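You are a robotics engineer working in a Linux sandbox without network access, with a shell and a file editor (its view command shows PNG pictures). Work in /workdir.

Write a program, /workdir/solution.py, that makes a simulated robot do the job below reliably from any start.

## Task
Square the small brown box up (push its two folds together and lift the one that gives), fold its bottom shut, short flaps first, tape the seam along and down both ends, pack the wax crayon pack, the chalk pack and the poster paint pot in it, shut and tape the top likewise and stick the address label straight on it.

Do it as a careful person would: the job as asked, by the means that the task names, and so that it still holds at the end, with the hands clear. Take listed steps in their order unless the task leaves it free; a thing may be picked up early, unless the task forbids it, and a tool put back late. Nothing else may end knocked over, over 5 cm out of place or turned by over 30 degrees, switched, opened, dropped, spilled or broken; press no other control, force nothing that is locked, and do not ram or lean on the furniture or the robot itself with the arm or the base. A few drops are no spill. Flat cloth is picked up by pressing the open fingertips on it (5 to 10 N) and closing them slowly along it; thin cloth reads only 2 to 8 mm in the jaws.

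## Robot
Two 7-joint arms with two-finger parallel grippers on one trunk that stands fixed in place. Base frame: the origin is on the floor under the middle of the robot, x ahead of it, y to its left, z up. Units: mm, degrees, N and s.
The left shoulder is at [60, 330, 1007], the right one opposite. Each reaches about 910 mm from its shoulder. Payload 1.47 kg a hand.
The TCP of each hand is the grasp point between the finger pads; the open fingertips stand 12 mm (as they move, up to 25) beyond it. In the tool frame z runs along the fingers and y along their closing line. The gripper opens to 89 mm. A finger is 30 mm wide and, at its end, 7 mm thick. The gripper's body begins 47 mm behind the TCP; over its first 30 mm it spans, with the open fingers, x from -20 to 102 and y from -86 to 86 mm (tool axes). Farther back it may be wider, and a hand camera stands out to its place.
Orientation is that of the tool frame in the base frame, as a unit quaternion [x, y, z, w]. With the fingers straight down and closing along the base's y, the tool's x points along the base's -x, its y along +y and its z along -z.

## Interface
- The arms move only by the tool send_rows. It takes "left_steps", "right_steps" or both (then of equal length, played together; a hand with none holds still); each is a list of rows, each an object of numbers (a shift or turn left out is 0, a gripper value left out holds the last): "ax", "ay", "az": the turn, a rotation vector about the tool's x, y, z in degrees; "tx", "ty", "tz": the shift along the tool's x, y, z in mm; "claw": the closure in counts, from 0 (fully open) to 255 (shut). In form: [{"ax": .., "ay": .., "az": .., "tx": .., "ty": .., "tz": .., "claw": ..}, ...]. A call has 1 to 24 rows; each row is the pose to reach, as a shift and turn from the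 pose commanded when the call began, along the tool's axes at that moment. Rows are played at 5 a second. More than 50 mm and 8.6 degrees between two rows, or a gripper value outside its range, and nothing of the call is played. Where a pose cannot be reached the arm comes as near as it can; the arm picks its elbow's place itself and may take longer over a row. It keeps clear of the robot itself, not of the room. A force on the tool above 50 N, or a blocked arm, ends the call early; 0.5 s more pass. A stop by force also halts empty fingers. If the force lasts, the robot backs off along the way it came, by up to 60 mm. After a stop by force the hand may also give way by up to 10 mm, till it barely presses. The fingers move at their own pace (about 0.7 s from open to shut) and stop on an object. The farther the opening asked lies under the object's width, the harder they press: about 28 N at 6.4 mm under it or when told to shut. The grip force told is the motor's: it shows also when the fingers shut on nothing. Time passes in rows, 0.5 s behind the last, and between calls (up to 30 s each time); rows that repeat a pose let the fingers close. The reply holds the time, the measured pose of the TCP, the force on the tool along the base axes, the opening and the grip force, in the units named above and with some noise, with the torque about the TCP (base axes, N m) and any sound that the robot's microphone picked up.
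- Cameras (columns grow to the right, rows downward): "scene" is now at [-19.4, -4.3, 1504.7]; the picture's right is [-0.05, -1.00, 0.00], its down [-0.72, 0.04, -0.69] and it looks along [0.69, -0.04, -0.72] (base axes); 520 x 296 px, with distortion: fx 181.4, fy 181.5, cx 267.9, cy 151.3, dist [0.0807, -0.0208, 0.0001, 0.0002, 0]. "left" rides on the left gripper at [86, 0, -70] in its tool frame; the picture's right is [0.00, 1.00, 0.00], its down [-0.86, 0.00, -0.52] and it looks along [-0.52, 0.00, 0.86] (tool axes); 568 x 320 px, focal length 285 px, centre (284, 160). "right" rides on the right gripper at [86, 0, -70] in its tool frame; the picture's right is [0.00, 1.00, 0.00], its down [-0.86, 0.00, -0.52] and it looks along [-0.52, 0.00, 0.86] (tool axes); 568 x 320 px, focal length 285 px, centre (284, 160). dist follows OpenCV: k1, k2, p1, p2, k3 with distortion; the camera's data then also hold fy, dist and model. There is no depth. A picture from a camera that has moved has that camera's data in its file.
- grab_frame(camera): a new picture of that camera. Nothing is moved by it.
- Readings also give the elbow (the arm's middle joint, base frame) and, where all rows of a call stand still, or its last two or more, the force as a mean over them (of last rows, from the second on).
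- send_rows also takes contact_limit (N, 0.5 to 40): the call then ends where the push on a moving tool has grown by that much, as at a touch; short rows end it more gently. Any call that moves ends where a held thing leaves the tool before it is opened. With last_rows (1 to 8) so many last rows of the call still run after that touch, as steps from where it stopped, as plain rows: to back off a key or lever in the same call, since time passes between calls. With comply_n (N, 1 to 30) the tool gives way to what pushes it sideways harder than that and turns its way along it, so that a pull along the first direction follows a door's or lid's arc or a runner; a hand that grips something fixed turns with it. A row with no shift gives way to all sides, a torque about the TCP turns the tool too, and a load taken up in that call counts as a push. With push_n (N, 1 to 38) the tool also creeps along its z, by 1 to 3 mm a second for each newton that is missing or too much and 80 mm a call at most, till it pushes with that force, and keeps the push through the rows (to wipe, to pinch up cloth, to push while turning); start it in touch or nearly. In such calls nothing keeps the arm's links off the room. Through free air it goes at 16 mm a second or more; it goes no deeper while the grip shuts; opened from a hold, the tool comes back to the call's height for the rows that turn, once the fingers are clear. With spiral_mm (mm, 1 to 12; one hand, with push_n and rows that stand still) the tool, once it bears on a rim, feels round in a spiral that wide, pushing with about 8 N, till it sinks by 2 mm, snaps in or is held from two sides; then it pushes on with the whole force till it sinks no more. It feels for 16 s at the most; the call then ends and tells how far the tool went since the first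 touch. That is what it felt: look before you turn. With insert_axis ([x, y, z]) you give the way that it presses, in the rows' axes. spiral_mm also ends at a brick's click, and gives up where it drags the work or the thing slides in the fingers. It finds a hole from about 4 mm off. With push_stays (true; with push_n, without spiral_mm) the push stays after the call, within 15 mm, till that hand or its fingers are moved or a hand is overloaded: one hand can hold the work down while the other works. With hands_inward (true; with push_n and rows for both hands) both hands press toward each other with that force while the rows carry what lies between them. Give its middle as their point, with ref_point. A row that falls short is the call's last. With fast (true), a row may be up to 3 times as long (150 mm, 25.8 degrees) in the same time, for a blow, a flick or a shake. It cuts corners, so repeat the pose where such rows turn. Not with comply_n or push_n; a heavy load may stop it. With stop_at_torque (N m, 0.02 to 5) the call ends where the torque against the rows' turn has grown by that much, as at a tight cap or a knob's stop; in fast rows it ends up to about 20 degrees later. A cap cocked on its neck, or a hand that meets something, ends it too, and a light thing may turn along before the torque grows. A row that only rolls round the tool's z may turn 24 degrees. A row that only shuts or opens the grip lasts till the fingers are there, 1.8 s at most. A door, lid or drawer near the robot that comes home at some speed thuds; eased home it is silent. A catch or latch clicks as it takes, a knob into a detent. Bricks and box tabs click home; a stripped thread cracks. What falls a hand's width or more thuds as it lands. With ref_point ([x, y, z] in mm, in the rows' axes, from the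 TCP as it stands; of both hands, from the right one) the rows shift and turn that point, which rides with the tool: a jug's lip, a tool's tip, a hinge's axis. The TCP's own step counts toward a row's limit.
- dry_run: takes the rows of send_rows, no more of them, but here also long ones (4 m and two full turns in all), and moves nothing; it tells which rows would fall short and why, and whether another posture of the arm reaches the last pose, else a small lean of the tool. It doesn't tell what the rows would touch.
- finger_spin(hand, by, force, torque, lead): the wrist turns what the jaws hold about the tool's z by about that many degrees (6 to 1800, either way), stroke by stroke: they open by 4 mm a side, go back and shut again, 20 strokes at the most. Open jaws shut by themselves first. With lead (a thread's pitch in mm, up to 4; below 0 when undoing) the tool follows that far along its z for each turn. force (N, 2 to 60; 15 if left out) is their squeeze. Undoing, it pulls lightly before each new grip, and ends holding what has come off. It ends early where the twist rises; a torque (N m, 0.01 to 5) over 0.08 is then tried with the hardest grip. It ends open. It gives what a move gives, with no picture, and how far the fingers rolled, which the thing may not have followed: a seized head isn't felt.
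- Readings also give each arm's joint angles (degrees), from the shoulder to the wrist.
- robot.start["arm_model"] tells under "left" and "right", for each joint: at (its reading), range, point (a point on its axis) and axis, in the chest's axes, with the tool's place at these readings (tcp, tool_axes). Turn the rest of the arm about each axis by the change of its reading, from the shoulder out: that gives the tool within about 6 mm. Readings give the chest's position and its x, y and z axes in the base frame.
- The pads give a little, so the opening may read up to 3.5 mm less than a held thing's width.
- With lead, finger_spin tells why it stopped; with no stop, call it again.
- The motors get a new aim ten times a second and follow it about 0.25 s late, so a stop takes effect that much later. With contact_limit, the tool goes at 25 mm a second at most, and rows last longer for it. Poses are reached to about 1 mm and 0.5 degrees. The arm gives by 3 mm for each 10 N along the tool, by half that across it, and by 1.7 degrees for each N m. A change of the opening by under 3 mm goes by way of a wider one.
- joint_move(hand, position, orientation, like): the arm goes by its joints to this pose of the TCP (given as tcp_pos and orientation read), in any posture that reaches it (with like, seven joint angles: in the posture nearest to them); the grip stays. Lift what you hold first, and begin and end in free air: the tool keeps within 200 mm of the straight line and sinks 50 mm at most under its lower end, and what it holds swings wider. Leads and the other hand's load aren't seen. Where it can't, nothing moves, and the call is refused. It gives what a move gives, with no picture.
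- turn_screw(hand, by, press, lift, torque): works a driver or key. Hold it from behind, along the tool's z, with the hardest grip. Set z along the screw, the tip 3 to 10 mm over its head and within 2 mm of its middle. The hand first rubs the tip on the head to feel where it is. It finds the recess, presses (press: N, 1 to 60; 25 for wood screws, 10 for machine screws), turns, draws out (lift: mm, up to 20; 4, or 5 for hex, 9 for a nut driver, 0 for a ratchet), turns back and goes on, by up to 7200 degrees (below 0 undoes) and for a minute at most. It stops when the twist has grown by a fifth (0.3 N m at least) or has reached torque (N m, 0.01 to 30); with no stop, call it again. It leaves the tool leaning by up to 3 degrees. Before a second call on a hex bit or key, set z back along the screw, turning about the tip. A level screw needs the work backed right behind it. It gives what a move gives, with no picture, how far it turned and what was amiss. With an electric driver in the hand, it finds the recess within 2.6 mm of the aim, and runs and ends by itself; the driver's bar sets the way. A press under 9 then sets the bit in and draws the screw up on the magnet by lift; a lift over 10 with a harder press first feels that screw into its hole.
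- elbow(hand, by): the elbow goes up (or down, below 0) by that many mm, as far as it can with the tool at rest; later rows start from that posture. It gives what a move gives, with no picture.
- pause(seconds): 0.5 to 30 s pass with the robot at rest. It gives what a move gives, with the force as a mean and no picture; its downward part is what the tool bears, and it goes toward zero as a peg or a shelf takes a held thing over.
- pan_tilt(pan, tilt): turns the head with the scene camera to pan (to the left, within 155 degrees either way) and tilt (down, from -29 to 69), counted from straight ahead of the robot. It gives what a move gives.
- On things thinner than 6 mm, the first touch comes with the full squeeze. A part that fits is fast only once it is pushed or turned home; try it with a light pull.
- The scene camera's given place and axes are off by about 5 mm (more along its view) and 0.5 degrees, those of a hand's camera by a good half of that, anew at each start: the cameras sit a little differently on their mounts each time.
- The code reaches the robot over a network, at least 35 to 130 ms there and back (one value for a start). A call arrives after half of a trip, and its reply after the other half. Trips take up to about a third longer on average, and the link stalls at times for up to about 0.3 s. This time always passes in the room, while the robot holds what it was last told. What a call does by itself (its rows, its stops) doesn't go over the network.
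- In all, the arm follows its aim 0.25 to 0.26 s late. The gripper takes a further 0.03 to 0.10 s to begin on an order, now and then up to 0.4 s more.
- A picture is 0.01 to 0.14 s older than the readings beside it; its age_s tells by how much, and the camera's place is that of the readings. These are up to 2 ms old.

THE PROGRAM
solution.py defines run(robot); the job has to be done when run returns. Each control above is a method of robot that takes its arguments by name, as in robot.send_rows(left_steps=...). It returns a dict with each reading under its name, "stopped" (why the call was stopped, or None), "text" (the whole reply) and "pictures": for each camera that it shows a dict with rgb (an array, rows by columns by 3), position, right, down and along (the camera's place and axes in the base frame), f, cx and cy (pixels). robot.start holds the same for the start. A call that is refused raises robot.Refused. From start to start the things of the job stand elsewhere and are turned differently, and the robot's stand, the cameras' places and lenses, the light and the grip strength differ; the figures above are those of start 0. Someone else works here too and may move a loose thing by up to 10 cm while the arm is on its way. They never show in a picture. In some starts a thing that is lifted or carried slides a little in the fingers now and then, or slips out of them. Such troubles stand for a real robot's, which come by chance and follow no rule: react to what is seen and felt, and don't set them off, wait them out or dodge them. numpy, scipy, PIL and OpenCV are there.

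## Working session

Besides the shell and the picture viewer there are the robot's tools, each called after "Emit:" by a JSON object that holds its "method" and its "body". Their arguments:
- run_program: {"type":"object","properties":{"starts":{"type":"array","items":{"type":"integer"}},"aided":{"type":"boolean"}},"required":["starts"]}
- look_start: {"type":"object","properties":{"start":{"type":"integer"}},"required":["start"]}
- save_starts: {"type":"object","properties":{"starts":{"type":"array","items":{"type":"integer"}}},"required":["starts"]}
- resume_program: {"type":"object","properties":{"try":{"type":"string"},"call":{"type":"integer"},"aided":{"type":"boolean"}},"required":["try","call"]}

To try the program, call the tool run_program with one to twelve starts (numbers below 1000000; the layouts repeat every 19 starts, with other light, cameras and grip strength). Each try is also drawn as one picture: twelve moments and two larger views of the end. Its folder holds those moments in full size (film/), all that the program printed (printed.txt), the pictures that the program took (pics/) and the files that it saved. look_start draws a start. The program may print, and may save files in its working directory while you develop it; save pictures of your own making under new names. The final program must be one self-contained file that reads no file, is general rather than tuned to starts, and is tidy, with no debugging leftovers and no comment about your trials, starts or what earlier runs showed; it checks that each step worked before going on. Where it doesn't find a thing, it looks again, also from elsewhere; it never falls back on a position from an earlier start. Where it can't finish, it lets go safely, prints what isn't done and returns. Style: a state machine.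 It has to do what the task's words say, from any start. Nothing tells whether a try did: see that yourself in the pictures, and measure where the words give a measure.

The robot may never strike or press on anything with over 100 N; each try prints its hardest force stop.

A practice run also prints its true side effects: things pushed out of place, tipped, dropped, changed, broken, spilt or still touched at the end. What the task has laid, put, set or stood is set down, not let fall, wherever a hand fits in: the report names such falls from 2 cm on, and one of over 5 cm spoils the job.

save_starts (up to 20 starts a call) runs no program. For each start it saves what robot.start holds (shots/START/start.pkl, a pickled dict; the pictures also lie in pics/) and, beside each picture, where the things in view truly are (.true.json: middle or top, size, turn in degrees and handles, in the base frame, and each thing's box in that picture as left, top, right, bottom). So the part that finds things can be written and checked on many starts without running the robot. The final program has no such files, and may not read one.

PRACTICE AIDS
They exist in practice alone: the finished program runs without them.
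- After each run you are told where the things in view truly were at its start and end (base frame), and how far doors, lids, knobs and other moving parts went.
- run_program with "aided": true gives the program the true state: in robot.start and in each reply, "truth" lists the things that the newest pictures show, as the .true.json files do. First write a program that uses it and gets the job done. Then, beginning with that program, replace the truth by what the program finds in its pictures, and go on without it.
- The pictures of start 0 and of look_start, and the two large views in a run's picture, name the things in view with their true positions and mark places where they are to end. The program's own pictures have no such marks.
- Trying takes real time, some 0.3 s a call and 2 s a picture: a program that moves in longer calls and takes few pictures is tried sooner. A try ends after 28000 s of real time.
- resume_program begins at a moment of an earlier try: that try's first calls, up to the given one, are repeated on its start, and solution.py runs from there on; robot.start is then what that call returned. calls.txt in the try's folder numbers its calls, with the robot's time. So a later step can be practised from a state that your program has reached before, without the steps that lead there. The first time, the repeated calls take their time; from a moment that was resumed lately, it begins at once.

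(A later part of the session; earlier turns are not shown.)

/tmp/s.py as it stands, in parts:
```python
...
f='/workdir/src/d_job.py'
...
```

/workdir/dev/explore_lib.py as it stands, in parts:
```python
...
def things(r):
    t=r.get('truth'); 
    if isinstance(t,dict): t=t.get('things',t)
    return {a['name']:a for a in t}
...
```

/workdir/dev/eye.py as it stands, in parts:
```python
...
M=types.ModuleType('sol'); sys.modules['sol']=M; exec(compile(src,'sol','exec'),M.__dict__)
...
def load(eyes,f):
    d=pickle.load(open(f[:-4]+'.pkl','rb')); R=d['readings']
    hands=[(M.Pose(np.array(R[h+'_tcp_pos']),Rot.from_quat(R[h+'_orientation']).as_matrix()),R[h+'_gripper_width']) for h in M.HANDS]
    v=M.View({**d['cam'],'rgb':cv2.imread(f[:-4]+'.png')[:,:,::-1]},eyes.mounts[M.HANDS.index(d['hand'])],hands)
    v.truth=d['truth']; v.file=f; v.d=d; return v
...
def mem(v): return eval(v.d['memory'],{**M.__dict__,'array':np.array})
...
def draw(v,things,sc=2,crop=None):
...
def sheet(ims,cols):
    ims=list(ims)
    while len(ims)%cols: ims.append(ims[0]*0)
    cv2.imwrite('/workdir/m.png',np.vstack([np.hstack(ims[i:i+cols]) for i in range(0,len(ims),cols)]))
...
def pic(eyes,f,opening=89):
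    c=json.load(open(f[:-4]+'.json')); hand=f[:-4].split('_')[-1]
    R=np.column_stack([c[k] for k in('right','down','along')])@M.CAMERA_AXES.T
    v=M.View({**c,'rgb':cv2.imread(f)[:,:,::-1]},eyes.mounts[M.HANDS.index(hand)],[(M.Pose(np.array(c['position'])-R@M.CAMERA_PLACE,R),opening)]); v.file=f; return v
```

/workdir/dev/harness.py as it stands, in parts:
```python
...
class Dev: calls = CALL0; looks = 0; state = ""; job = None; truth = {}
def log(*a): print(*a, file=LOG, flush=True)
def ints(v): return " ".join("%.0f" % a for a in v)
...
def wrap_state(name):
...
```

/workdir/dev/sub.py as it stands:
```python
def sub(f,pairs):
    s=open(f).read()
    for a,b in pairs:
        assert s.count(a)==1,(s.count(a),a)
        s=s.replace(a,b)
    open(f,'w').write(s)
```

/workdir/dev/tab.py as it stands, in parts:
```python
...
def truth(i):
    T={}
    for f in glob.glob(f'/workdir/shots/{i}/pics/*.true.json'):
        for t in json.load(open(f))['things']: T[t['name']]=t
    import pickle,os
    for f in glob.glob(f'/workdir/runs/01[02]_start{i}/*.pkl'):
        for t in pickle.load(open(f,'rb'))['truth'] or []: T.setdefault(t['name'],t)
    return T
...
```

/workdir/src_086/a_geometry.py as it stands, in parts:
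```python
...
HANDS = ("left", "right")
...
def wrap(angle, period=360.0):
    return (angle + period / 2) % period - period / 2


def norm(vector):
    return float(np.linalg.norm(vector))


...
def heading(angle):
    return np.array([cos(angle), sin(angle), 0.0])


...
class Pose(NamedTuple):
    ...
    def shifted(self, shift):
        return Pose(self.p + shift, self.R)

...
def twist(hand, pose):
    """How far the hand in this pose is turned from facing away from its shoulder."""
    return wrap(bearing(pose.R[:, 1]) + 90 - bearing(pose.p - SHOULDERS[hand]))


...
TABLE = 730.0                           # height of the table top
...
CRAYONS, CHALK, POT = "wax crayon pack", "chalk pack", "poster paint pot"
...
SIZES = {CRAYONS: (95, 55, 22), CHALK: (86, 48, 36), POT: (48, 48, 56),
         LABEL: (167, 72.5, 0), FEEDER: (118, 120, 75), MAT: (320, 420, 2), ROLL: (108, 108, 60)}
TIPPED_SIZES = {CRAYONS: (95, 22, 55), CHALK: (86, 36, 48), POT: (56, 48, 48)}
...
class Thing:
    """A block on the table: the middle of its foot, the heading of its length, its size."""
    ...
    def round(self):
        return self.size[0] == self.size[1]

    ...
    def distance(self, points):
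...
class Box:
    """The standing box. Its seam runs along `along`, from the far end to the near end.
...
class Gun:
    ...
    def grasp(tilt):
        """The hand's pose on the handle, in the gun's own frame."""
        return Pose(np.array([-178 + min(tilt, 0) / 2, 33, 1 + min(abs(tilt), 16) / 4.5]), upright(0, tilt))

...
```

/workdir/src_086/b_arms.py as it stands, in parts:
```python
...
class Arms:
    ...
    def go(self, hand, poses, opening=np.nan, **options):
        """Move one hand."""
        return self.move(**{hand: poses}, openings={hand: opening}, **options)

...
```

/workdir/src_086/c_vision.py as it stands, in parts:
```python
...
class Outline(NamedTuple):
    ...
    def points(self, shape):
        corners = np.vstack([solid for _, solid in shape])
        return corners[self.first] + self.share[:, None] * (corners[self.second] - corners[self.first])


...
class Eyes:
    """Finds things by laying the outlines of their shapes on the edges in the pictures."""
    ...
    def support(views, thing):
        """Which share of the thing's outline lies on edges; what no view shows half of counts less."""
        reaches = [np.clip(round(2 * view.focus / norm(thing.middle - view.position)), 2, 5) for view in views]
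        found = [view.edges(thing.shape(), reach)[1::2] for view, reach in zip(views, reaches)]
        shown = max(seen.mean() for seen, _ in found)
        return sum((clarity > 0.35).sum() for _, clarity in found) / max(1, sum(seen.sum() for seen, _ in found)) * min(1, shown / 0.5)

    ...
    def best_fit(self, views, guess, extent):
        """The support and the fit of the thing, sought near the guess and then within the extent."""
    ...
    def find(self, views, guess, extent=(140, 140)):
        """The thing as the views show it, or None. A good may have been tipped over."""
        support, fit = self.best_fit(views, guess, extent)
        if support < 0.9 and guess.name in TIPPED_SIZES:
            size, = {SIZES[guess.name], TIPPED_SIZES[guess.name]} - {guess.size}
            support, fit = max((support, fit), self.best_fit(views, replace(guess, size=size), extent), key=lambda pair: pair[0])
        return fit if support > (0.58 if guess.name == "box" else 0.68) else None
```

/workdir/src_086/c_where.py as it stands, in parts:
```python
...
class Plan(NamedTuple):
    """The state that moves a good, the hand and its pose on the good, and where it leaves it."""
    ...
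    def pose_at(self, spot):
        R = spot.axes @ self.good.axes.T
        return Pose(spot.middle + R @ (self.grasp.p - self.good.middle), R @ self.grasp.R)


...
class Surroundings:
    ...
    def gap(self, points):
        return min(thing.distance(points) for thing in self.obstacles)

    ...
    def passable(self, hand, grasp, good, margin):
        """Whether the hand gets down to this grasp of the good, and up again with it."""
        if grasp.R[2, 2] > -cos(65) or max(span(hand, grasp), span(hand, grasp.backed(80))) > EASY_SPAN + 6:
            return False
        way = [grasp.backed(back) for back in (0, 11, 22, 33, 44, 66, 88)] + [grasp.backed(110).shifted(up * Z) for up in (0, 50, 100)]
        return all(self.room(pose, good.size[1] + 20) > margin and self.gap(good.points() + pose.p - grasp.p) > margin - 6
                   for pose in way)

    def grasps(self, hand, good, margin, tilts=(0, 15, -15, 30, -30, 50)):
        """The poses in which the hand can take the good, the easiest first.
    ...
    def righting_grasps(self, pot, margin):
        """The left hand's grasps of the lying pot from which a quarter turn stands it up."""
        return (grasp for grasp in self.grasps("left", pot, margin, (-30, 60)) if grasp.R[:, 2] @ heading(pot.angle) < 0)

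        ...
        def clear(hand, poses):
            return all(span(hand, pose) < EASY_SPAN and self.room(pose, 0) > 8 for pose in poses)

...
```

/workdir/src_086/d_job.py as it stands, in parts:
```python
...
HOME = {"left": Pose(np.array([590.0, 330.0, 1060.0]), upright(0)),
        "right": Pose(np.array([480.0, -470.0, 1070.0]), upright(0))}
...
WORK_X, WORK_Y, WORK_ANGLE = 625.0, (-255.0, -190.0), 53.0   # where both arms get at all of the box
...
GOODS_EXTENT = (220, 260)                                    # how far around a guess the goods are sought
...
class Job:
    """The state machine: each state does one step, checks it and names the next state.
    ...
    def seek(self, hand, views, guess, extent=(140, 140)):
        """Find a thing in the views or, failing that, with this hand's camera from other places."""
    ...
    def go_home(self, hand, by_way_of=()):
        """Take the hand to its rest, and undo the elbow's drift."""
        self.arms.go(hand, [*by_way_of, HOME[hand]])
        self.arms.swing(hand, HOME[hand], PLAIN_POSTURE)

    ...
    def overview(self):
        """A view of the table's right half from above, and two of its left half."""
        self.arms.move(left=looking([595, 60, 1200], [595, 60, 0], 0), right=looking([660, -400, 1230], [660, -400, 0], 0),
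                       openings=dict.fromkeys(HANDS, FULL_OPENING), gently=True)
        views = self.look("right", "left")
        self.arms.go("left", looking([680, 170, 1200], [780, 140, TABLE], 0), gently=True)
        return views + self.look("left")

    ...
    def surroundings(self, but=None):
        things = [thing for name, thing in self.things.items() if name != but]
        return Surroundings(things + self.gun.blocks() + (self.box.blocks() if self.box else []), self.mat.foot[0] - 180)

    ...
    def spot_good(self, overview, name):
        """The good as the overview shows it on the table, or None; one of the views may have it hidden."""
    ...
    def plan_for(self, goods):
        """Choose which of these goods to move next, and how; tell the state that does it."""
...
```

```bash
cd /workdir && ls runs/087_start323/pics/*.png | tail -32 | xargs -n1 basename | tr '\n' ' ' && dev/py dev/mont.py m.png 3 1 $(ls runs/087_start323/pics/*left.png | tail -6) && cat src/c_vision.py && cat dev/p6.py
```

```text
424_right.png 430_right.png 431_left.png 433_left.png 438_left.png 440_left.png 454_right.png 460_right.png 461_left.png 463_left.png 468_left.png 470_left.png 479_right.png 485_right.png 486_left.png 488_left.png 492_left.png 502_right.png 508_right.png 509_left.png 511_left.png 515_left.png 524_right.png 531_right.png 532_left.png 534_left.png 538_left.png 547_right.png 553_right.png 554_left.png 556_left.png 561_left.png 

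# ---------------------------------------------------------------- seeing

def tinted(rgb, tint):
    """How much each pixel has of the tint; it drops by about 1 across a clear edge."""
    total = rgb.sum(axis=-1) + 12
    red, green, blue = np.moveaxis(rgb, -1, 0) / total
    return {"brown": lambda: (red - blue) / 0.14,
            "orange": lambda: np.maximum(red - blue, 0) / 0.22,
            "blue": lambda: (blue - red) / 0.25,
            "yellow": lambda: np.maximum(green - blue, 0.06) / 0.25,
            "teal": lambda: np.maximum(green - red, 0) * (green > 0.85 * blue) / 0.12,
            "red": lambda: (red - green) / 0.25,
            "paint": lambda: (red - green) / 0.25,
            "hub": lambda: (red - green) / 0.15,
            "white": lambda: np.log(rgb.min(axis=-1) + 4) / 0.3}[tint]()


class Outline(NamedTuple):
    """Spots on a shape's outline in one view, each at a share of the way between two corners."""
    first: np.ndarray
    second: np.ndarray
    share: np.ndarray
    outward: np.ndarray
    tint: np.ndarray

    def points(self, shape):
        corners = np.vstack([solid for _, solid in shape])
        return corners[self.first] + self.share[:, None] * (corners[self.second] - corners[self.first])


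class View:
    """A picture of a hand camera, with the hands blanked out."""

    def __init__(self, picture, mount, hands):
        self.position = np.array(picture["position"], float)
        self.axes = np.column_stack([picture[axis] for axis in ("right", "down", "along")])
        self.focus, self.centre = picture["f"], np.array([picture["cx"], picture["cy"]]) - 0.5
        self.mount = mount              # how the camera sits off its stated place: shift and turn
        self.rgb = cv2.GaussianBlur(np.float32(picture["rgb"]), (0, 0), 0.8)
        self.tints = {}
        hidden = np.zeros(self.rgb.shape[:2], np.uint8)
        for pose, opening in hands:
            for low, high in hand_blocks(opening):
                corners = swept(low, *np.diag(high - low)) @ pose.R.T + pose.p
                if ((corners - self.position) @ self.axes[:, 2]).min() > 15:
                    cv2.fillConvexPoly(hidden, cv2.convexHull(np.int32(self.project(corners))), 1)
        self.rgb[cv2.dilate(hidden, np.ones((11, 11))) > 0] = np.nan

    def project(self, points):
        axes = self.axes @ Rotation.from_rotvec(self.mount[3:], degrees=True).as_matrix()
        local = (points - self.position) @ axes - self.mount[:3]
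        return self.centre + self.focus * local[..., :2] / np.maximum(local[..., 2:], 5)

    def sample(self, tint, pixels):
        """The tint at these pixels; not a number where nothing is seen."""
        if tint not in self.tints:
            self.tints[tint] = np.float32(tinted(self.rgb, tint))
        return cv2.remap(self.tints[tint], np.float32(pixels), None, cv2.INTER_LINEAR,
                         borderMode=cv2.BORDER_CONSTANT, borderValue=np.nan)

    def tint_at(self, tint, points):
        return self.sample(tint, self.project(np.array([points])))[0]

    def outline(self, shape, pitch):
        """Spots that many pixels apart, wherever no solid of the same tint or a later one is in the way.

        A face of paint shows only from its outer side.
        """
        pixels = [self.project(solid) for _, solid in shape]
        shown = [(i, tint) for i, (tint, _) in enumerate(shape)
                 if tint != "paint" or cv2.contourArea(np.float32(pixels[i]), oriented=True) < 0]
        hulls = [cv2.convexHull(np.float32(corners), returnPoints=False)[:, 0] for corners in pixels]
        rims = [corners[hull] for corners, hull in zip(pixels, hulls)]
        sides = [np.roll(rim, -1, axis=0) - rim for rim in rims]
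        lengths = [np.linalg.norm(side, axis=1) + 1e-9 for side in sides]
        normals = [side[:, ::-1] * [1, -1] / length[:, None] for side, length in zip(sides, lengths)]
        spots, first_corners = [], np.cumsum([0, *map(len, pixels)])
        for i, tint in shown:
            ends = np.cumsum(lengths[i])
            way = np.linspace(0, ends[-1], int(np.clip(ends[-1] / pitch, 4, 300)), endpoint=False) + 1e-6
            side = np.minimum(np.searchsorted(ends, way), len(ends) - 1)
            share = 1 - (ends[side] - way) / lengths[i][side]
            beside = rims[i][side] + share[:, None] * sides[i][side] + 1.5 * normals[i][side]
            free = np.ones(len(way), bool)
            for j, other in shown:
                if j > i or j < i and other == tint:
                    depth = ((beside[:, None] - rims[j]) * normals[j]).sum(axis=2).max(axis=1)
                    free &= depth > (0 if other == tint else 4)
            side, corners = side[free], first_corners[i] + hulls[i]
            spots.append((corners[side], np.roll(corners, -1)[side], share[free], normals[i][side], np.full(len(side), tint)))
        return Outline(*map(np.concatenate, zip(*spots)))

    def profiles(self, outline, pixels):
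        """The tints at pixels given for each spot of the outline."""
        values = np.full(pixels.shape[:2], np.nan)
        for tint in set(outline.tint):
            values[outline.tint == tint] = self.sample(tint, pixels[outline.tint == tint])
        return values

    def edges(self, shape, reach):
        """The outline, and for each spot: whether it is seen, and the edge's pixel and clarity."""
        outline = self.outline(shape, 5)
        pixels = self.project(outline.points(shape))
        offsets = np.arange(-reach - 2, reach + 2.1, 0.5)
        profiles = self.profiles(outline, pixels[:, None] + offsets[:, None] * outline.outward[:, None])
        drops = profiles[:, :-6] - profiles[:, 6:]
        peaks = (drops[:, 1:-1] >= drops[:, :-2]) & (drops[:, 1:-1] > drops[:, 2:])
        clarity, offsets = np.where(peaks, np.clip(drops[:, 1:-1], 0, 1), 0), offsets[4:-4]
        best = np.argmax(clarity * (1 - 0.3 * np.abs(offsets) / reach), axis=1)
        seen = ~np.isnan(drops[:, len(offsets) // 2 + 1])
        return outline, seen, pixels + offsets[best, None] * outline.outward, clarity[np.arange(len(best)), best] * seen


class Eyes:
    """Finds things by laying the outlines of their shapes on the edges in the pictures."""

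    MOUNT_SPREAD = (3, 3, 4, 0.3, 0.3, 0.3)

    def __init__(self):
        self.mounts = np.zeros((2, 6))

    def view(self, arms, hand):
        picture = arms.picture(hand)
        return View(picture, self.mounts[HANDS.index(hand)], [(arms.pose(side), arms.opening(side)) for side in HANDS])

    def fit(self, views, things, calibrate=False, reaches=(12, 8, 5, 3, 2)):
        """The things, moved to fit the views best; calibrating, the cameras' mounts are fitted too."""
        spreads = [thing.SPREAD for thing in things] + [2 * self.MOUNT_SPREAD] * calibrate
        spread, cuts = np.concatenate(spreads), np.cumsum([len(part) for part in spreads])

        def varied(values):
            parts = np.split(values * spread, cuts)
            if calibrate:
                self.mounts[:] = parts[len(things)].reshape(2, 6)
            return [thing.varied(*part) for thing, part in zip(things, parts)]

        def shape(values):
            return [solid for thing in varied(values) for solid in thing.shape()]

        def misfits(values):
            now = shape(values)
            return np.concatenate([
                ((view.project(outline.points(now)) - pixels) * outline.outward).sum(axis=1) * (clarity > 0.25) * clarity
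                for view, (outline, _, pixels, clarity) in zip(views, found)] + [2 * values])

        values = np.zeros(len(spread))
        if calibrate:
            values[-12:] = self.mounts.ravel() / spread[-12:]
        for reach in reaches:
            found = [view.edges(shape(values), reach) for view in views]
            values = least_squares(misfits, values, loss="cauchy", f_scale=reach / 3, max_nfev=6).x
        return varied(values)

    @staticmethod
    def support(views, thing):
        """Which share of the thing's outline lies on edges; what no view shows half of counts less."""
        reaches = [np.clip(round(2 * view.focus / norm(thing.middle - view.position)), 2, 5) for view in views]
        found = [view.edges(thing.shape(), reach)[1::2] for view, reach in zip(views, reaches)]
        shown = max(seen.mean() for seen, _ in found)
        return sum((clarity > 0.35).sum() for _, clarity in found) / max(1, sum(seen.sum() for seen, _ in found)) * min(1, shown / 0.5)

    @staticmethod
    def candidates(views, guess, extent, turns):
        """The likeliest places within the extent (x and y) around a guess, the best first."""
        tiles = [np.linspace(-half, half, 2 * int(np.ceil(half / 90)) + 1)[1::2] for half in extent]
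        steps = [np.arange(-half / len(tile), half / len(tile) + 1, 6) for half, tile in zip(extent, tiles)]
        shifts = np.array(list(itertools.product(*steps, [0])))
        found = []
        for x, y, angle in itertools.product(*tiles, turns):
            shape, scores = guess.varied(x, y, angle).shape(), np.zeros(len(shifts))
            for view in views:
                outline = view.outline(shape, 12)
                pixels = view.project(outline.points(shape)[:, None] + shifts)
                inside, outside = (view.profiles(outline, pixels + side * outline.outward[:, None]) for side in (-4, 4))
                scores += np.nansum(np.clip(inside - outside, -1, 1), axis=0) / max(1, len(pixels))
            found.append((scores.max(), *(shifts[scores.argmax(), :2] + [x, y]), angle))
        return [guess.varied(*place) for _, *place in sorted(found, reverse=True)]

    def best_fit(self, views, guess, extent):
        """The support and the fit of the thing, sought near the guess and then within the extent."""
        fits = []
        for within, turns in (((24, 24), (0,)), (extent, guess.TURNS)):
            for start in self.candidates(views, guess, within, turns)[:3]:
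                fit = self.fit(views, [start])[0]
                fits.append((self.support(views, fit), fit))
            best = max(fits, key=lambda pair: pair[0])
            if best[0] > 0.78:
                break
        return best

    def find(self, views, guess, extent=(140, 140)):
        """The thing as the views show it, or None. A good may have been tipped over."""
        support, fit = self.best_fit(views, guess, extent)
        if support < 0.9 and guess.name in TIPPED_SIZES:
            size, = {SIZES[guess.name], TIPPED_SIZES[guess.name]} - {guess.size}
            support, fit = max((support, fit), self.best_fit(views, replace(guess, size=size), extent), key=lambda pair: pair[0])
        return fit if support > (0.58 if guess.name == "box" else 0.68) else None
import sys; sys.path.insert(0,'dev')
from eye import *
ims=[]
def test(name,vs,c,e):
    g=M.Thing(M.POT,M.at_height(c,730),0,M.TIPPED_SIZES[M.POT]); o=[]
    for a,d in ((0,(0,0)),(90,(10,10)),(180,(-10,10)),(270,(80,-60))):
        t=time.process_time(); s,f=e.best_fit(vs,g.varied(*d,a),M.GOODS_EXTENT); o.append(f"{s:.2f} {M.wrap(f.angle):.0f} {np.round(f.foot-c)[:2]}")
    fl=e.fit(vs,[f.varied(*(-12*M.heading(f.angle))[:2],180)])[0]
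    su=e.best_fit(vs,M.replace(g,size=M.SIZES[M.POT]),(40,40))[0]
    print(name,*o,'flipped %.2f upright %.2f'%(e.support(vs,fl),su),'cpu %.1f'%(time.process_time()-t),sep=' | '); ims.append(draw(vs[0],[f],4,True))
e=M.Eyes(); P='runs/081_start195/pics/'
for ns in (('523','525'),('529',)): test('195',[pic(e,P+n+'_left.png') for n in ns],np.array([602,7,754.]),e)
for run,sets in (('069_start110',[('363',),('431',)]),('072_start110',[('363','365'),('392',),('394',),('464','466')]),('074_start110',[('386','388'),('393',),('395',),('418','420'),('424',),('426',)])):
    for ns in sets:
        e=M.Eyes(); vs=[load(e,glob.glob(f'runs/{run}/v{n}_*.png')[0]) for n in ns]; e.mounts[:]=mem(vs[0])['mounts']
        test(run[:3]+' '+ns[0],vs,np.array(merged(vs)[M.POT]['centre']),e)
sheet([cv2.resize(i,None,fx=.5,fy=.5,interpolation=cv2.INTER_AREA) for i in ims],5)
```

View /workdir/m.png

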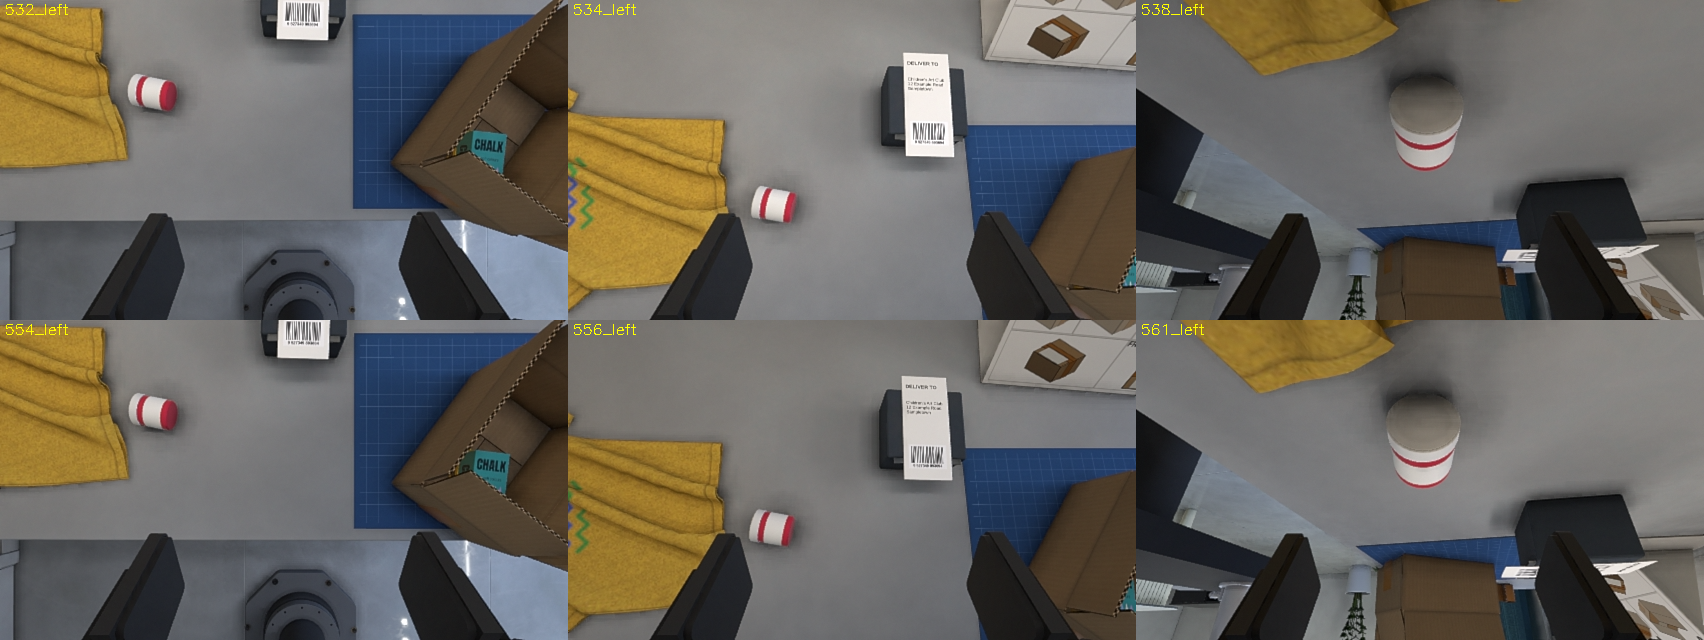

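```bash
cd /workdir && grep -n "class Thing" -A 95 src/a_geometry.py; grep -n "def ring\|def disc\|def cylinder\|def circle\|def swept" -A 6 src/a_geometry.py; cat > dev/p7.py <<'EOF'
import sys; sys.path.insert(0,'dev')
from eye import *
ims=[]; e=M.Eyes(); P='runs/087_start323/pics/'
for a,b,c in (('486','488','492'),('509','511','515'),('532','534','538'),('554','556','561')):
    vs=[pic(e,P+n+'_left.png') for n in (a,b)]
    g=e.find(vs,M.Thing(M.POT,np.array([742,216,730.]),0,M.SIZES[M.POT]),M.GOODS_EXTENT)
    v=pic(e,P+c+'_left.png'); s,f=e.best_fit([v],g,(30,30))
    print(g.foot,g.angle,g.size,'%.2f'%e.support(vs,g),'| close %.2f'%s,f.foot,f.angle)
    ims+= [draw(vs[0],[g],4,True),draw(v,[f],3,True)]
sheet(ims[:4],2)
EOF
dev/py dev/p7.py
```

```text
247:class Thing:
248-    """A block on the table: the middle of its foot, the heading of its length, its size."""
249-    name: str
250-    foot: np.ndarray
251-    angle: float
252-    size: tuple
253-
254-    SPREAD = (30, 30, 20)
255-
256-    @property
257-    def TURNS(self):
258-        return (0,) if self.round or self.name == MAT else range(-84, 276 if self.lying else 96, 12)
259-
260-    def varied(self, x, y, angle):
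261-        return replace(self, foot=self.foot + [x, y, 0], angle=self.angle + angle)
262-
263-    def shape(self):
264-        length, width, height = self.size
265-        if self.lying:
266-            body = np.vstack([circle(45) - 19.5 * Z, swept(circle(48) + 16 * Z, 12 * Z)])
267-            faces = [*band(44, -27.5, -19.5), *band(45, 7, 16), circle(44)[::-1] - 27.5 * Z]
268-            parts = [("white", body)] + [("paint", face) for face in faces]
269-            return [(tint, self.middle + part @ self.axes.T) for tint, part in parts]
270-        solid = swept(circle(width) + height * Z, -12 * Z) if self.round else swept(rectangle(length, width), height * Z)
271-        return [(TINTS[self.name], self.foot + solid @ self.axes.T)]
272-
273-    @property
274-    def round(self):
275-        return self.size[0] == self.size[1]
276-
277-    @property
278-    def lying(self):
279-        """Whether this is the pot on its side; its lid is then toward the heading."""
280-        return self.name == POT and not self.round
281-
282-    @property
283-    def axes(self):
284-        return turn(Z, self.angle) @ turn(Y, 90 * self.lying)
285-
286-    @property
287-    def middle(self):
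288-        return self.foot + self.size[2] / 2 * Z
289-
290-    @property
291-    def top(self):
292-        return self.foot + self.size[2] * Z
293-
294-    def points(self):
295-        """Points all round its lower and upper rims."""
296-        corners = rectangle(1, 1)
297-        rim = circle(1) if self.round else np.vstack(np.linspace(corners, np.roll(corners, 1, axis=0), 12, endpoint=False))
298-        return self.foot + swept(rim, Z) * self.size @ turn(Z, self.angle).T
299-
300-    def distance(self, points):
301-        half = np.array(self.size) / 2
302-        outside = np.abs((points - self.middle) @ turn(Z, self.angle)) - half
303-        if self.round:
304-            outside[:, :2] = [[0, -np.inf]] + (np.hypot(*(outside + half)[:, :2].T) - half[0])[:, None]
305-        gaps = np.linalg.norm(np.maximum(outside, 0), axis=1) + np.minimum(outside.max(axis=1), 0)
306-        return float(gaps.min())
307-
308-
309-@dataclass
310-class Tube:
311-    """The box on its side: its left fold, the heading of its folds, and how far it is opened."""
312-    fold: np.ndarray
313-    angle: float
314-    opened: float = 2.0
315-
316-    name = "box"
317-    SPREAD = property(lambda self: (30, 30, 20, 15)[:3 + (self.opened > 10)])
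318-    TURNS = range(-45, 46, 5)
319-
320-    def varied(self, x, y, angle, opened=0.0):
321-        fold = self.middle + [x, y, 0] + 187 * heading(self.angle + angle + 90)
322-        return Tube(fold, self.angle + angle, self.opened + opened)
323-
324-    def shape(self):
325-        away, wall = heading(self.angle), 150 * (cos(self.opened) * self.right + sin(self.opened) * Z)
326-        return [("brown", swept(self.fold - length / 2 * away + inset * self.right,
327-                                length * away, (224 - 2 * inset) * self.right, wall, 2 * CARD * Z))
328-                for length, inset in ((TUBE - 2 * FLAP, 0), (TUBE, 4))]
329-
330-    @property
331-    def right(self):
332-        return heading(self.angle - 90)
333-
334-    @property
335-    def middle(self):
336-        return self.fold + 187 * self.right
337-
338-
339-@dataclass
340-class Box:
341-    """The standing box. Its seam runs along `along`, from the far end to the near end.
342-
222:def circle(diameter):
223-    angles = np.arange(0, 360, 15)
224-    return np.column_stack([cos(angles), sin(angles), 0 * angles]) * diameter / 2
225-
226-
227-def band(diameter, low, high):
228-    """The flat faces of a band round the z axis, with their corners anticlockwise from outside."""
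--
233:def swept(points, *shifts):
234-    """The corners of the solid that the points fill when moved by all mixes of the shifts."""
235-    for shift in shifts:
236-        points = np.vstack([points, points + shift])
237-    return points
238-
239-
[700.7 263.3 730. ] 79.4259948716291 (56, 48, 48) 0.87 | close 0.65 [704.8 261.2 730. ] 77.3552980640479
[700.9 263.7 730. ] 79.03113167454728 (56, 48, 48) 0.92 | close 0.63 [705.  260.9 730. ] 77.91896147446357
[700.9 263.4 730. ] 79.15745263479157 (56, 48, 48) 0.89 | close 0.60 [705.  261.8 730. ] 77.36692253665495
[700.9 263.4 730. ] 79.2090938908465 (56, 48, 48) 0.90 | close 0.63 [704.2 261.8 730. ] 76.89165430975265
```

View /workdir/m.png

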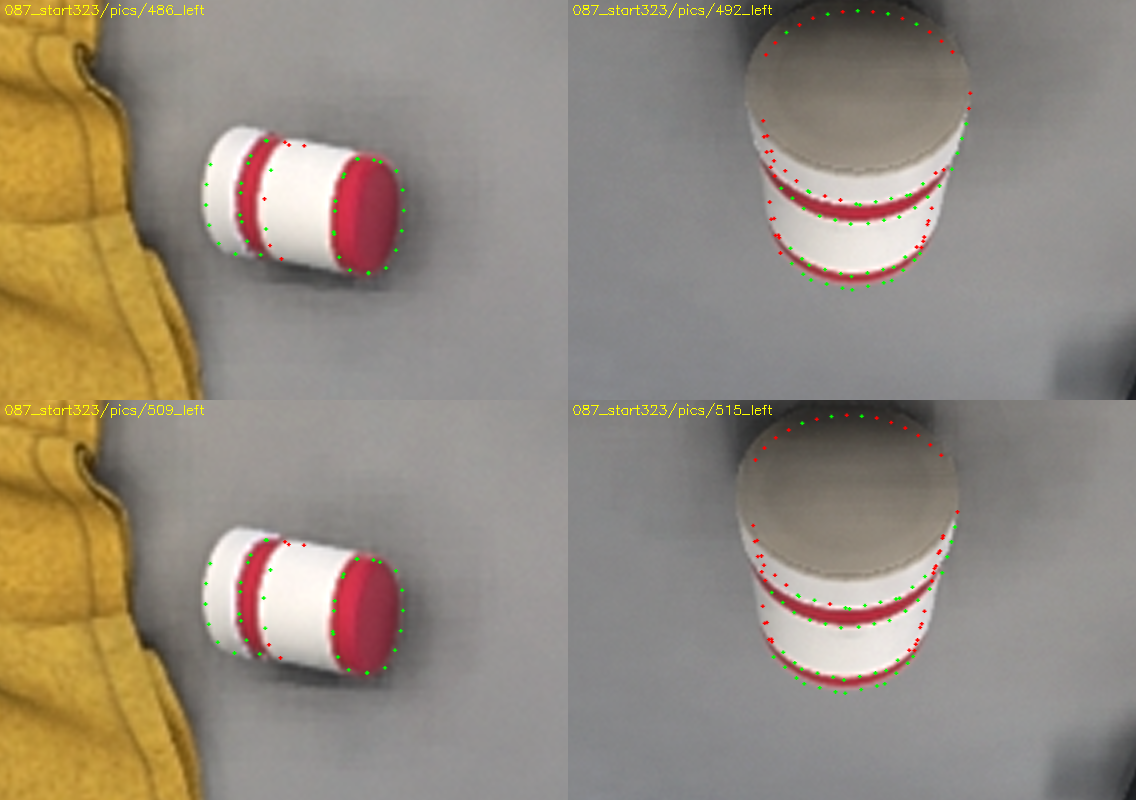

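```bash
cd /workdir && cat dev/harness.py dev/inj1.py dev/build.py dev/sm.sh | cut -c1-260; sed -n 1,184p src/b_arms.py | grep -n "def take" -A 22
```

```text
# ================================================================ DEV HARNESS
import pickle, sys, traceback, time
from numpy import array
np.set_printoptions(precision=1, suppress=True, linewidth=200)
LOG = open("log.txt", "w")
class Dev: calls = CALL0; looks = 0; state = ""; job = None; truth = {}
def log(*a): print(*a, file=LOG, flush=True)
def ints(v): return " ".join("%.0f" % a for a in v)
def where():
    f = sys._getframe()
    while f and not (f.f_code.co_name == Dev.state and "self" in f.f_locals): f = f.f_back
    return f.f_lineno if f else 0
def brief(T):
    o = []
    t = T.get("small brown box")
    if t: o.append(f"box[{ints(t['centre'])}] y{t['yaw']:.0f} t{t['tilt']}")
    for n, t in sorted(T.items()):
        if "now" in t and ("flap" in n and abs(t["now"]) > (0.5 if Dev.state == "turn_over" else 2.5) and not ("flaps" not in Dev.state and abs(t["now"] - 90) < 1.5) or n.endswith("right wall")): o.append("".join(w[0] for w in n.split()[3:5]) + "=%.0f" % t["no
    return " ".join(o)
def things_of(r):
    t = r.get("truth") or []
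    if isinstance(t, dict): t = t.get("things", t)
    return {a["name"]: a for a in t}
_call = Arms.call
def call(self, control, **kw):
    try: r = _call(self, control, **kw)
    except Trouble as e:
        Dev.calls += "refused" not in str(e); log(Dev.calls, "RAISED", e, "t%.1f" % self.readings["clock"], [ints(self.pose(h).p) for h in HANDS], self.readings["stopped"], self.heard[-2:]); raise
    Dev.calls += 1
    if control == "dry_run": log(Dev.calls, "DRY", r["text"][:130]); return r
    if control == "grab_frame": return r
    hs = [h for h in HANDS if h + "_steps" in kw or kw.get("hand") == h]
    extra = [l[:200] for l in r["text"].split("\n") if "heard" in l or "out of reach" in l]
    if r["stopped"]: extra.append("TOUCH" if "as much as" in r["stopped"] else "STOP " + r["stopped"][:120])
    log(Dev.calls, "L%d" % where(), "t%.0f" % r["clock"], *[f"|{h[0]} {ints(self.pose(h).p)} F {ints(self.force(h))} w{self.opening(h):.0f} J {ints(r[h + '_joint angles'])}" for h in hs],
        *[f"|({h[0]} F {ints(self.force(h))})" for h in HANDS if h not in hs and norm(self.force(h)) > 2.5], "|", brief(things_of(r)), *extra)
    if Dev.state == "tape" and Dev.job.gun_grasp: log("      roller s%.1f h%.1f" % Dev.job.roller_place(), "F %.1f %.1f" % (self.force("right") @ Dev.job.box.along, self.force("right")[2]))
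    if PEEK[0] == Dev.state and Dev.calls >= int(PEEK[2]):
        for h in PEEK[1].split(","):
            cv2.imwrite("p%03d_%s.png" % (Dev.calls, h), _call(self, "grab_frame", camera=h)["pictures"][h]["rgb"][:, :, ::-1]); Dev.calls += 1
    return r
Arms.call = call
def picture(arms, hand):
    r = arms.call("grab_frame", camera=hand); p = r["pictures"][hand]; T = things_of(r)
    name = "v%03d_%s_%s" % (Dev.calls, Dev.state, hand[0])
    cv2.imwrite(name + ".png", p["rgb"][:, :, ::-1])
    pickle.dump(dict(cam={k: v for k, v in p.items() if k != "rgb"}, hand=hand, truth=T, line=where(), memory=memory(Dev.job),
                     readings={k: v for k, v in arms.readings.items() if k.startswith(HANDS)}), open(name + ".pkl", "wb"))
    log(Dev.calls, "LOOK", name, brief(T)); Dev.truth = {**Dev.truth, **T}
    return p
Arms.picture = keep = picture
def memory(job):
    with np.printoptions(precision=4, floatmode="maxprec", threshold=10**6):
        return repr(dict(job={k: v for k, v in job.__dict__.items() if k not in ("arms", "eyes")}, mounts=job.eyes.mounts, carrying=job.arms.carrying))
def error(fit):
    T = Dev.truth; pre = "small brown box"
    t = T.get({"box": pre, "tape gun": "red tape gun"}.get(fit.name, fit.name))
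    if t is None: return ""
    c = np.array(t["centre"])
    if isinstance(fit, (Tube, Box)):
        th = ([T[pre + n]["now"] for n in (" right wall", " left wall") if pre + n in T] + [fit.opened if isinstance(fit, Tube) else 90])[0]
    if isinstance(fit, Tube): d = [*(fit.fold - c + 112 * heading(t["yaw"]))[:2], wrap(fit.angle - t["yaw"] - 90), fit.opened - th]
    elif isinstance(fit, Box):
        s = 1 if fit.bottom_up else -1; a = t["yaw"] + 90; e = fit.foot - c - s * HALF_WIDTH * heading(a + s * (th - 90))
        d = [e @ fit.along, e @ fit.across, wrap(fit.angle - a), fit.shear - s * (th - 90)]
    elif isinstance(fit, Gun): d = [*(fit.roller - c - turn(Z, t["yaw"]) @ [143.5, -50, 0])[:2], wrap(fit.angle - t["yaw"])]
    else: d = [*(fit.foot - c)[:2], 0 if fit.name == POT else wrap(fit.angle - t["yaw"] - 90, 180)]
    return "err " + " ".join("%.1f" % v for v in d) + (" BIG" if np.abs(d).max() > 4 else "")
_best = Eyes.best_fit
def best_fit(self, views, guess, extent):
    t0 = time.process_time(); s, fit = _best(self, views, guess, extent)
    more = "shear %.1f flaps %s" % (fit.shear, ints(fit.flaps.values())) if isinstance(fit, Box) else "opened %.0f" % fit.opened if isinstance(fit, Tube) else ""
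    log(Dev.calls, "SEE", fit.name, "sup %.2f" % s, ints(fit.middle), "a%.1f" % fit.angle, more, error(fit), "cpu %.1f" % (time.process_time() - t0))
    return s, fit
Eyes.best_fit = best_fit
class Halt(Exception): pass
def wrap_state(name):
    method = getattr(Job, name)
    def wrapped(self):
        if name == STOP[0]:
            STOP[1] -= 1
            if STOP[1] <= 0: raise Halt()
        Dev.state = name; log("=====", name, Dev.calls)
        open("mem_%03d_%s.txt" % (Dev.calls, name), "w").write(memory(self))
        try: return method(self)
        except Trouble as e:
            log("!!!!! TROUBLE", Dev.calls, [f.lineno for f in traceback.extract_tb(sys.exc_info()[2]) if f.name == name], e); print("@%d" % Dev.calls, end=" ")
            for h in HANDS:
                with contextlib.suppress(Trouble): keep(self.arms, h)
            raise
    setattr(Job, name, wrapped)
for name in STATES: wrap_state(name)
def run(robot):
    job = Dev.job = Job(Arms(robot), Eyes())
    if MEMORY:
        m = eval(MEMORY[1]); job.__dict__.update(m["job"]); job.eyes.mounts[:] = m["mounts"]; job.arms.carrying = m["carrying"]; job.state = MEMORY[0]
    try: job.run(); print("END", job.state, Dev.calls)
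    except Halt: print("HALT", job.state, Dev.calls)
    except Exception as e:
        tb = traceback.extract_tb(sys.exc_info()[2]); log(traceback.format_exc())
        print("CRASH", Dev.state, "call", Dev.calls, [f.lineno for f in tb if f.name == Dev.state], repr(e)[:200])
        for h in HANDS: keep(job.arms, h)

import random
_send = Arms.send
class Inj: rng = None; left = {POT: 2, CHALK: 1, CRAYONS: 1}
def send(self, rows, control="send_rows", **options):
    if Inj.rng is None: Inj.rng = random.Random(int(self.robot.start["pictures"]["scene"]["rgb"].sum()) if "scene" in self.robot.start.get("pictures", {}) else CALL0)
    hand = next(iter(rows[0]))
    if control == "send_rows" and hand in self.carrying and Dev.state in ("fetch", "set_down", "pack") and not options.get("contact_limit"):
        good = Dev.job.plan.good; ks = [k for k in range(1, len(rows)) if rows[k][hand][0].p[2] > Dev.job.plan.grasp.p[2] + 55]
        if ks and Inj.left[good.name] and Inj.rng.random() < len(ks) * (0.03 if good.name == POT else 0.015):
            k = Inj.rng.choice(ks); Inj.left[good.name] -= 1
            rows = rows[:k] + [{hand: (row[hand][0], good.size[1] + 10)} for row in (rows + rows[-1:] * 2)[k:k + 3]]
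            rows += [{hand: (rows[-1][hand][0], 0)}] * 5
            log("EXP drop", good.name, hand, ints(rows[k][hand][0].p))
            while len(rows) > 24:
                _send(self, rows[:12]); self.aim[hand] = rows[11][hand][0]; rows = rows[12:]
            _send(self, rows); self.aim[hand] = self.pose(hand); self.rest()
            raise Trouble("injection failed")
    return _send(self, rows, control, **options)
Arms.send = send
"""build.py [--truth] [--stop state[:n]] [--resume mem_file] [--final]"""
import sys,glob,re,os
a=sys.argv[1:]; opt=lambda k,d=None: a[a.index(k)+1] if k in a else d
src=''.join(open(f).read() for f in sorted(glob.glob('/workdir/src/[a-d]_*.py')))
if '--final' not in a:
    st=opt('--stop','none').split(':'); mem=None; call=0
    if opt('--resume'):
        m=re.match(r'mem_(\d+)_(\w+)\.txt',os.path.basename(opt('--resume'))); call=int(m.group(1)); mem=(opt('--state',m.group(2)),open(opt('--resume')).read())
    job=src[src.index('\nclass Job'):]; states=sorted({n for n in re.findall(r'"(\w+)"',src[src.index('HOME = {'):]) if f'    def {n}(self):' in job})
    src+=f"\nSTATES={states}; TRUTH={'--truth' in a}; STOP={[st[0],int(st[1]) if len(st)>1 else 1]}; CALL0={call}; PEEK={opt('--peek','').split(':')}; MEMORY={mem!r}\n"+open('/workdir/dev/harness.py').read()+(open(opt('--extra')).read() if opt('--extra') else 
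open('/workdir/solution.py','w').write(src); compile(src,'solution.py','exec'); print('built',src.count('\n'),'lines')
#!/bin/bash
for r in "$@"; do echo "-- $r: $(grep -E '^=====' /workdir/runs/$r/log.txt | awk '{printf "%s%s ", substr($2,1,1) substr($2,index($2,"_")+1,2), ($2 ~ /drag|mind|find_box|give|shut/ ? "@" $3 : "")}')"; grep -E "^EXP|!!!!|RAISED|BIG|would fall" /workdir/runs/$r/
148:    def take(self, hand, name, width):
149-        """Shut the fingers on a thing of this width, and from then on watch that they keep it."""
150-        opening = self.grip(hand, 0)
151-        need(max(1.5, width - 6.5) < opening < width + 3.5, f"the fingers missed the {name}")
152-        self.carrying[hand] = opening
153-
154-    def press(self, hand, force, rows=8):
155-        """Push down with this force, and go on pushing till the hand is moved."""
156-        for _ in range(4):
157-            reply = self.send([{hand: (self.aim[hand], np.nan)}] * rows, push_stays=True, **self.pushing(hand, -force * Z))
158-            self.aim[hand] = self.pose(hand)
159-            if not reply["stopped"] and self.force(hand)[2] > 0.7 * force:
160-                return
161-        raise Trouble(f"the {hand} hand found nothing to press on")
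162-
163-    def lower_elbow(self, hand, height):
164-        self.call("elbow", hand=hand, by=float(height - self.readings[hand + "_elbow"][2]))
165-        need(self.readings[hand + "_elbow"][2] < height + 25, f"the {hand} elbow did not come down")
166-
167-    def swing(self, hand, pose, joints):
168-        """Go by the joints to a pose in free air, in the posture nearest to these joint angles.
169-
170-        Where the arm finds no way there in one go, it changes its posture in stages.
```

```bash
cd /workdir && diff -rq src src_086; cmp solution.py dev/solution_086.py && echo "solution = 086 build"; ls runs | tail -3; ls -t dev | head -5; cat dev/sub.py
```

```text
solution = 086 build
087_start321
087_start322
087_start323
p7.py
verify.py
solution_086.py
cov.py
p9.py
def sub(f,pairs):
    s=open(f).read()
    for a,b in pairs:
        assert s.count(a)==1,(s.count(a),a)
        s=s.replace(a,b)
    open(f,'w').write(s)
```

```bash
cd /workdir && cat > dev/p8.py <<'EOF'
# support of a close look at places where the good is NOT (false positives)
import sys,random; sys.path.insert(0,'dev')
from eye import *
random.seed(1); fs=sorted(glob.glob('runs/082_*/v*_fetch_?.png')); random.shuffle(fs); res={}
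for f in fs[:45]:
    e=M.Eyes(); v=load(e,f); m=mem(v); e.mounts[:]=m['mounts']; plan=m['job']['plan']
    if not plan: continue
    g=plan.good
    for name,size in ((M.POT,M.TIPPED_SIZES[M.POT]),(g.name,g.size)):
        guess=M.Thing(name,g.foot+random.uniform(45,100)*M.heading(random.uniform(0,360)),random.uniform(0,360),size)
        s,fit=e.best_fit([v],guess,(30,30)); t=v.truth.get(name)
        right=t is not None and np.linalg.norm(fit.middle-t['centre'])<9 and size==g.size
        if not right: res.setdefault((name,size),[]).append((round(s,2),g.name[:3]))
for k,r in res.items(): print(k,len(r),[(float(a),b) for a,b in sorted(r,reverse=True)[:6]])
EOF
dev/py dev/p8.py
```

```text
('poster paint pot', (56, 48, 48)) 45 [(0.39, 'cha'), (0.38, 'wax'), (0.36, 'wax'), (0.33, 'cha'), (0.33, 'cha'), (0.28, 'wax')]
('chalk pack', (86, 48, 36)) 10 [(0.53, 'cha'), (0.44, 'cha'), (0.39, 'cha'), (0.36, 'cha'), (0.26, 'cha'), (0.22, 'cha')]
('chalk pack', (86, 36, 48)) 6 [(0.37, 'cha'), (0.28, 'cha'), (0.22, 'cha'), (0.11, 'cha'), (0.0, 'cha'), (0.0, 'cha')]
('poster paint pot', (48, 48, 56)) 11 [(0.67, 'pos'), (0.35, 'pos'), (0.3, 'pos'), (0.26, 'pos'), (0.25, 'pos'), (0.2, 'pos')]
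('wax crayon pack', (95, 55, 22)) 12 [(0.61, 'wax'), (0.6, 'wax'), (0.43, 'wax'), (0.41, 'wax'), (0.37, 'wax'), (0.36, 'wax')]
```

```bash
cd /workdir && cat > dev/p8b.py <<'EOF'
import sys,random; sys.path.insert(0,'dev')
from eye import *
random.seed(1); fs=sorted(glob.glob('runs/082_*/v*_find_goods_l.png')+glob.glob('runs/07[6-9]_*/v*_find_goods_l.png')); random.shuffle(fs); res=[]
for f in fs[:24]:
    e=M.Eyes(); v=load(e,f); e.mounts[:]=mem(v)['mounts']
    s,fit=e.best_fit([v],M.Thing(M.POT,np.array([700,170,730.]),0,M.TIPPED_SIZES[M.POT]),M.GOODS_EXTENT); t=v.truth.get(M.POT)
    res.append((round(float(s),2),None if t is None else (int(np.linalg.norm(fit.middle-t['centre'])),t.get('tilt'))))
print(sorted(res,key=lambda r:-r[0]))
EOF
dev/py dev/p8b.py; sed -n 1,147p src/b_arms.py | grep -n "def \|stopped" | cut -c1-170; grep -n "def upright" -A 5 src/a_geometry.py
```

```text
[(0.57, (216, 0)), (0.46, (135, 0)), (0.42, (106, 0)), (0.41, (296, 88)), (0.38, (357, 38)), (0.38, (147, 0)), (0.34, (177, 0)), (0.33, (263, 0)), (0.33, (202, 0)), (0.33, (49, 4)), (0.32, (149, 83)), (0.31, (175, 0)), (0.3, (843, 88)), (0.3, (909, 88)), (0.26, (197, 0)), (0.25, (259, 0)), (0.25, (74, 0)), (0.23, (202, 83)), (0.22, (19, 0)), (0.2, (19, 0)), (0.19, (101, 4)), (0.17, (220, 83)), (0.17, (8, 0)), (0.14, (249, 83))]
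5:def floats(values):
14:    def __init__(self, robot):
21:    def call(self, control, **arguments):
36:    def pose(self, hand):
40:    def force(self, hand):
43:    def opening(self, hand):
46:    def picture(self, hand):
49:    def rest(self, seconds=0.5):
52:    def move(self, left=None, right=None, openings=None, step=40.0, swing=7.5, gently=False,
77:            why = reply["stopped"] or ""
91:    def pushing(self, hand, force):
94:    def excuse(self, why, text, hitches):
105:    def rows_through(self, stages, step, swing, gently):
119:    def send(self, rows, control="send_rows", **options):
130:    def can_go(self, hand, poses):
135:    def go(self, hand, poses, opening=np.nan, **options):
139:    def shift(self, hand, shift, **options):
142:    def grip(self, hand, opening):
81:def upright(angle, tilt=0.0):
82-    """Fingers down, the camera toward the heading, the fingers tilted that way too."""
83-    return frame(-Z, heading(angle)) @ turn(Y, tilt)
84-
85-
86-class Pose(NamedTuple):
```

```bash
cd /workdir && dev/py - <<'EOF'
import sys; sys.path.insert(0,'dev')
from sub import sub
sub('src/c_vision.py',[('''        return fit if support > (0.58 if guess.name == "box" else 0.68) else None
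''','''        end_on = guess.name == POT and fit.lying and norm(fit.middle - views[0].position) < 280     # its end is in shade
        return fit if support > (0.48 if end_on else 0.58 if guess.name == "box" else 0.68) else None
''')])
EOF
cat > dev/inj2.py <<'EOF'

import random
class Tip: rng = None; n = 0
_survey2 = Job.survey
def survey(self):
    _survey2(self); self.box = Box(self.work_place, WORK_ANGLE, False)
    Tip.rng = random.Random(int(self.arms.robot.start["pictures"]["scene"]["rgb"].sum()))
    return "find_goods"
Job.survey = survey
def find_goods(self):
    for hand in HANDS: self.go_home(hand)
    views = self.overview()
    good = self.spot_good(views, POT) or self.seek("left", [], self.things[POT], GOODS_EXTENT)
    self.things[POT] = good
    log("EXP pot", "lying a%.0f" % wrap(good.angle) if good.lying else "UP", ints(good.foot[:2]), "tilt", Dev.truth.get(POT, {}).get("tilt"))
    if good.lying and not (self.plan and self.plan.hand == "right" and self.plan.state == "fetch"):
        state = self.plan_for([good]); p = self.plan
        log("EXP plan", p.state, p.hand, "z%.2f" % p.grasp.R[2, 2], "right" if not p.spot.lying else "lie")
        return state
    Tip.n += 1
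    if Tip.n > 5: return None
    self.visits.clear(); self.setbacks.clear()
    return "tip"
def tip(self):
    pot, S, r = self.things[POT], self.surroundings(but=POT), Tip.rng
    self.arms.go("left", HOME["left"].shifted(90 * Y))
    for _ in range(400):
        spot = Thing(POT, np.array([r.uniform(S.front + 70, 800), r.uniform(-60, 270), TABLE]), r.uniform(0, 360), TIPPED_SIZES[POT])
        if S.gap(spot.points()) < 20 or self.mat.distance(spot.points()) < 5: continue
        if pot.lying: plans = [Plan("fetch", pot, "left", g, spot) for g in S.grasps("left", pot, 6, (0, 15, 30))]
        else: plans = [Plan("fetch", up, "left", Plan("fetch", spot, "left", g, spot).pose_at(up), spot) for g in S.righting_grasps(spot, 6) for a in range(0, 360, 30) for up in [replace(pot, angle=a)]]
        plans = [p for p in plans if all(abs(twist("left", p.pose_at(t))) < 110 and S.passable("left", p.pose_at(t), t, 6) for t in (p.good, spot))]
        self.plan = next(filter(self.feasible, plans[:3]), None)
        if self.plan:
            log("EXP tip to", ints(spot.foot[:2]), "a%.0f" % wrap(spot.angle)); return "fetch"
    log("EXP cannot tip"); return None
def pack(self): return "set_down"
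Job.find_goods, Job.tip, Job.pack = find_goods, tip, pack
for name in ("find_goods", "tip", "pack"): wrap_state(name)
EOF
dev/py dev/build.py --extra dev/inj2.py
```

```text
built 2003 lines
```

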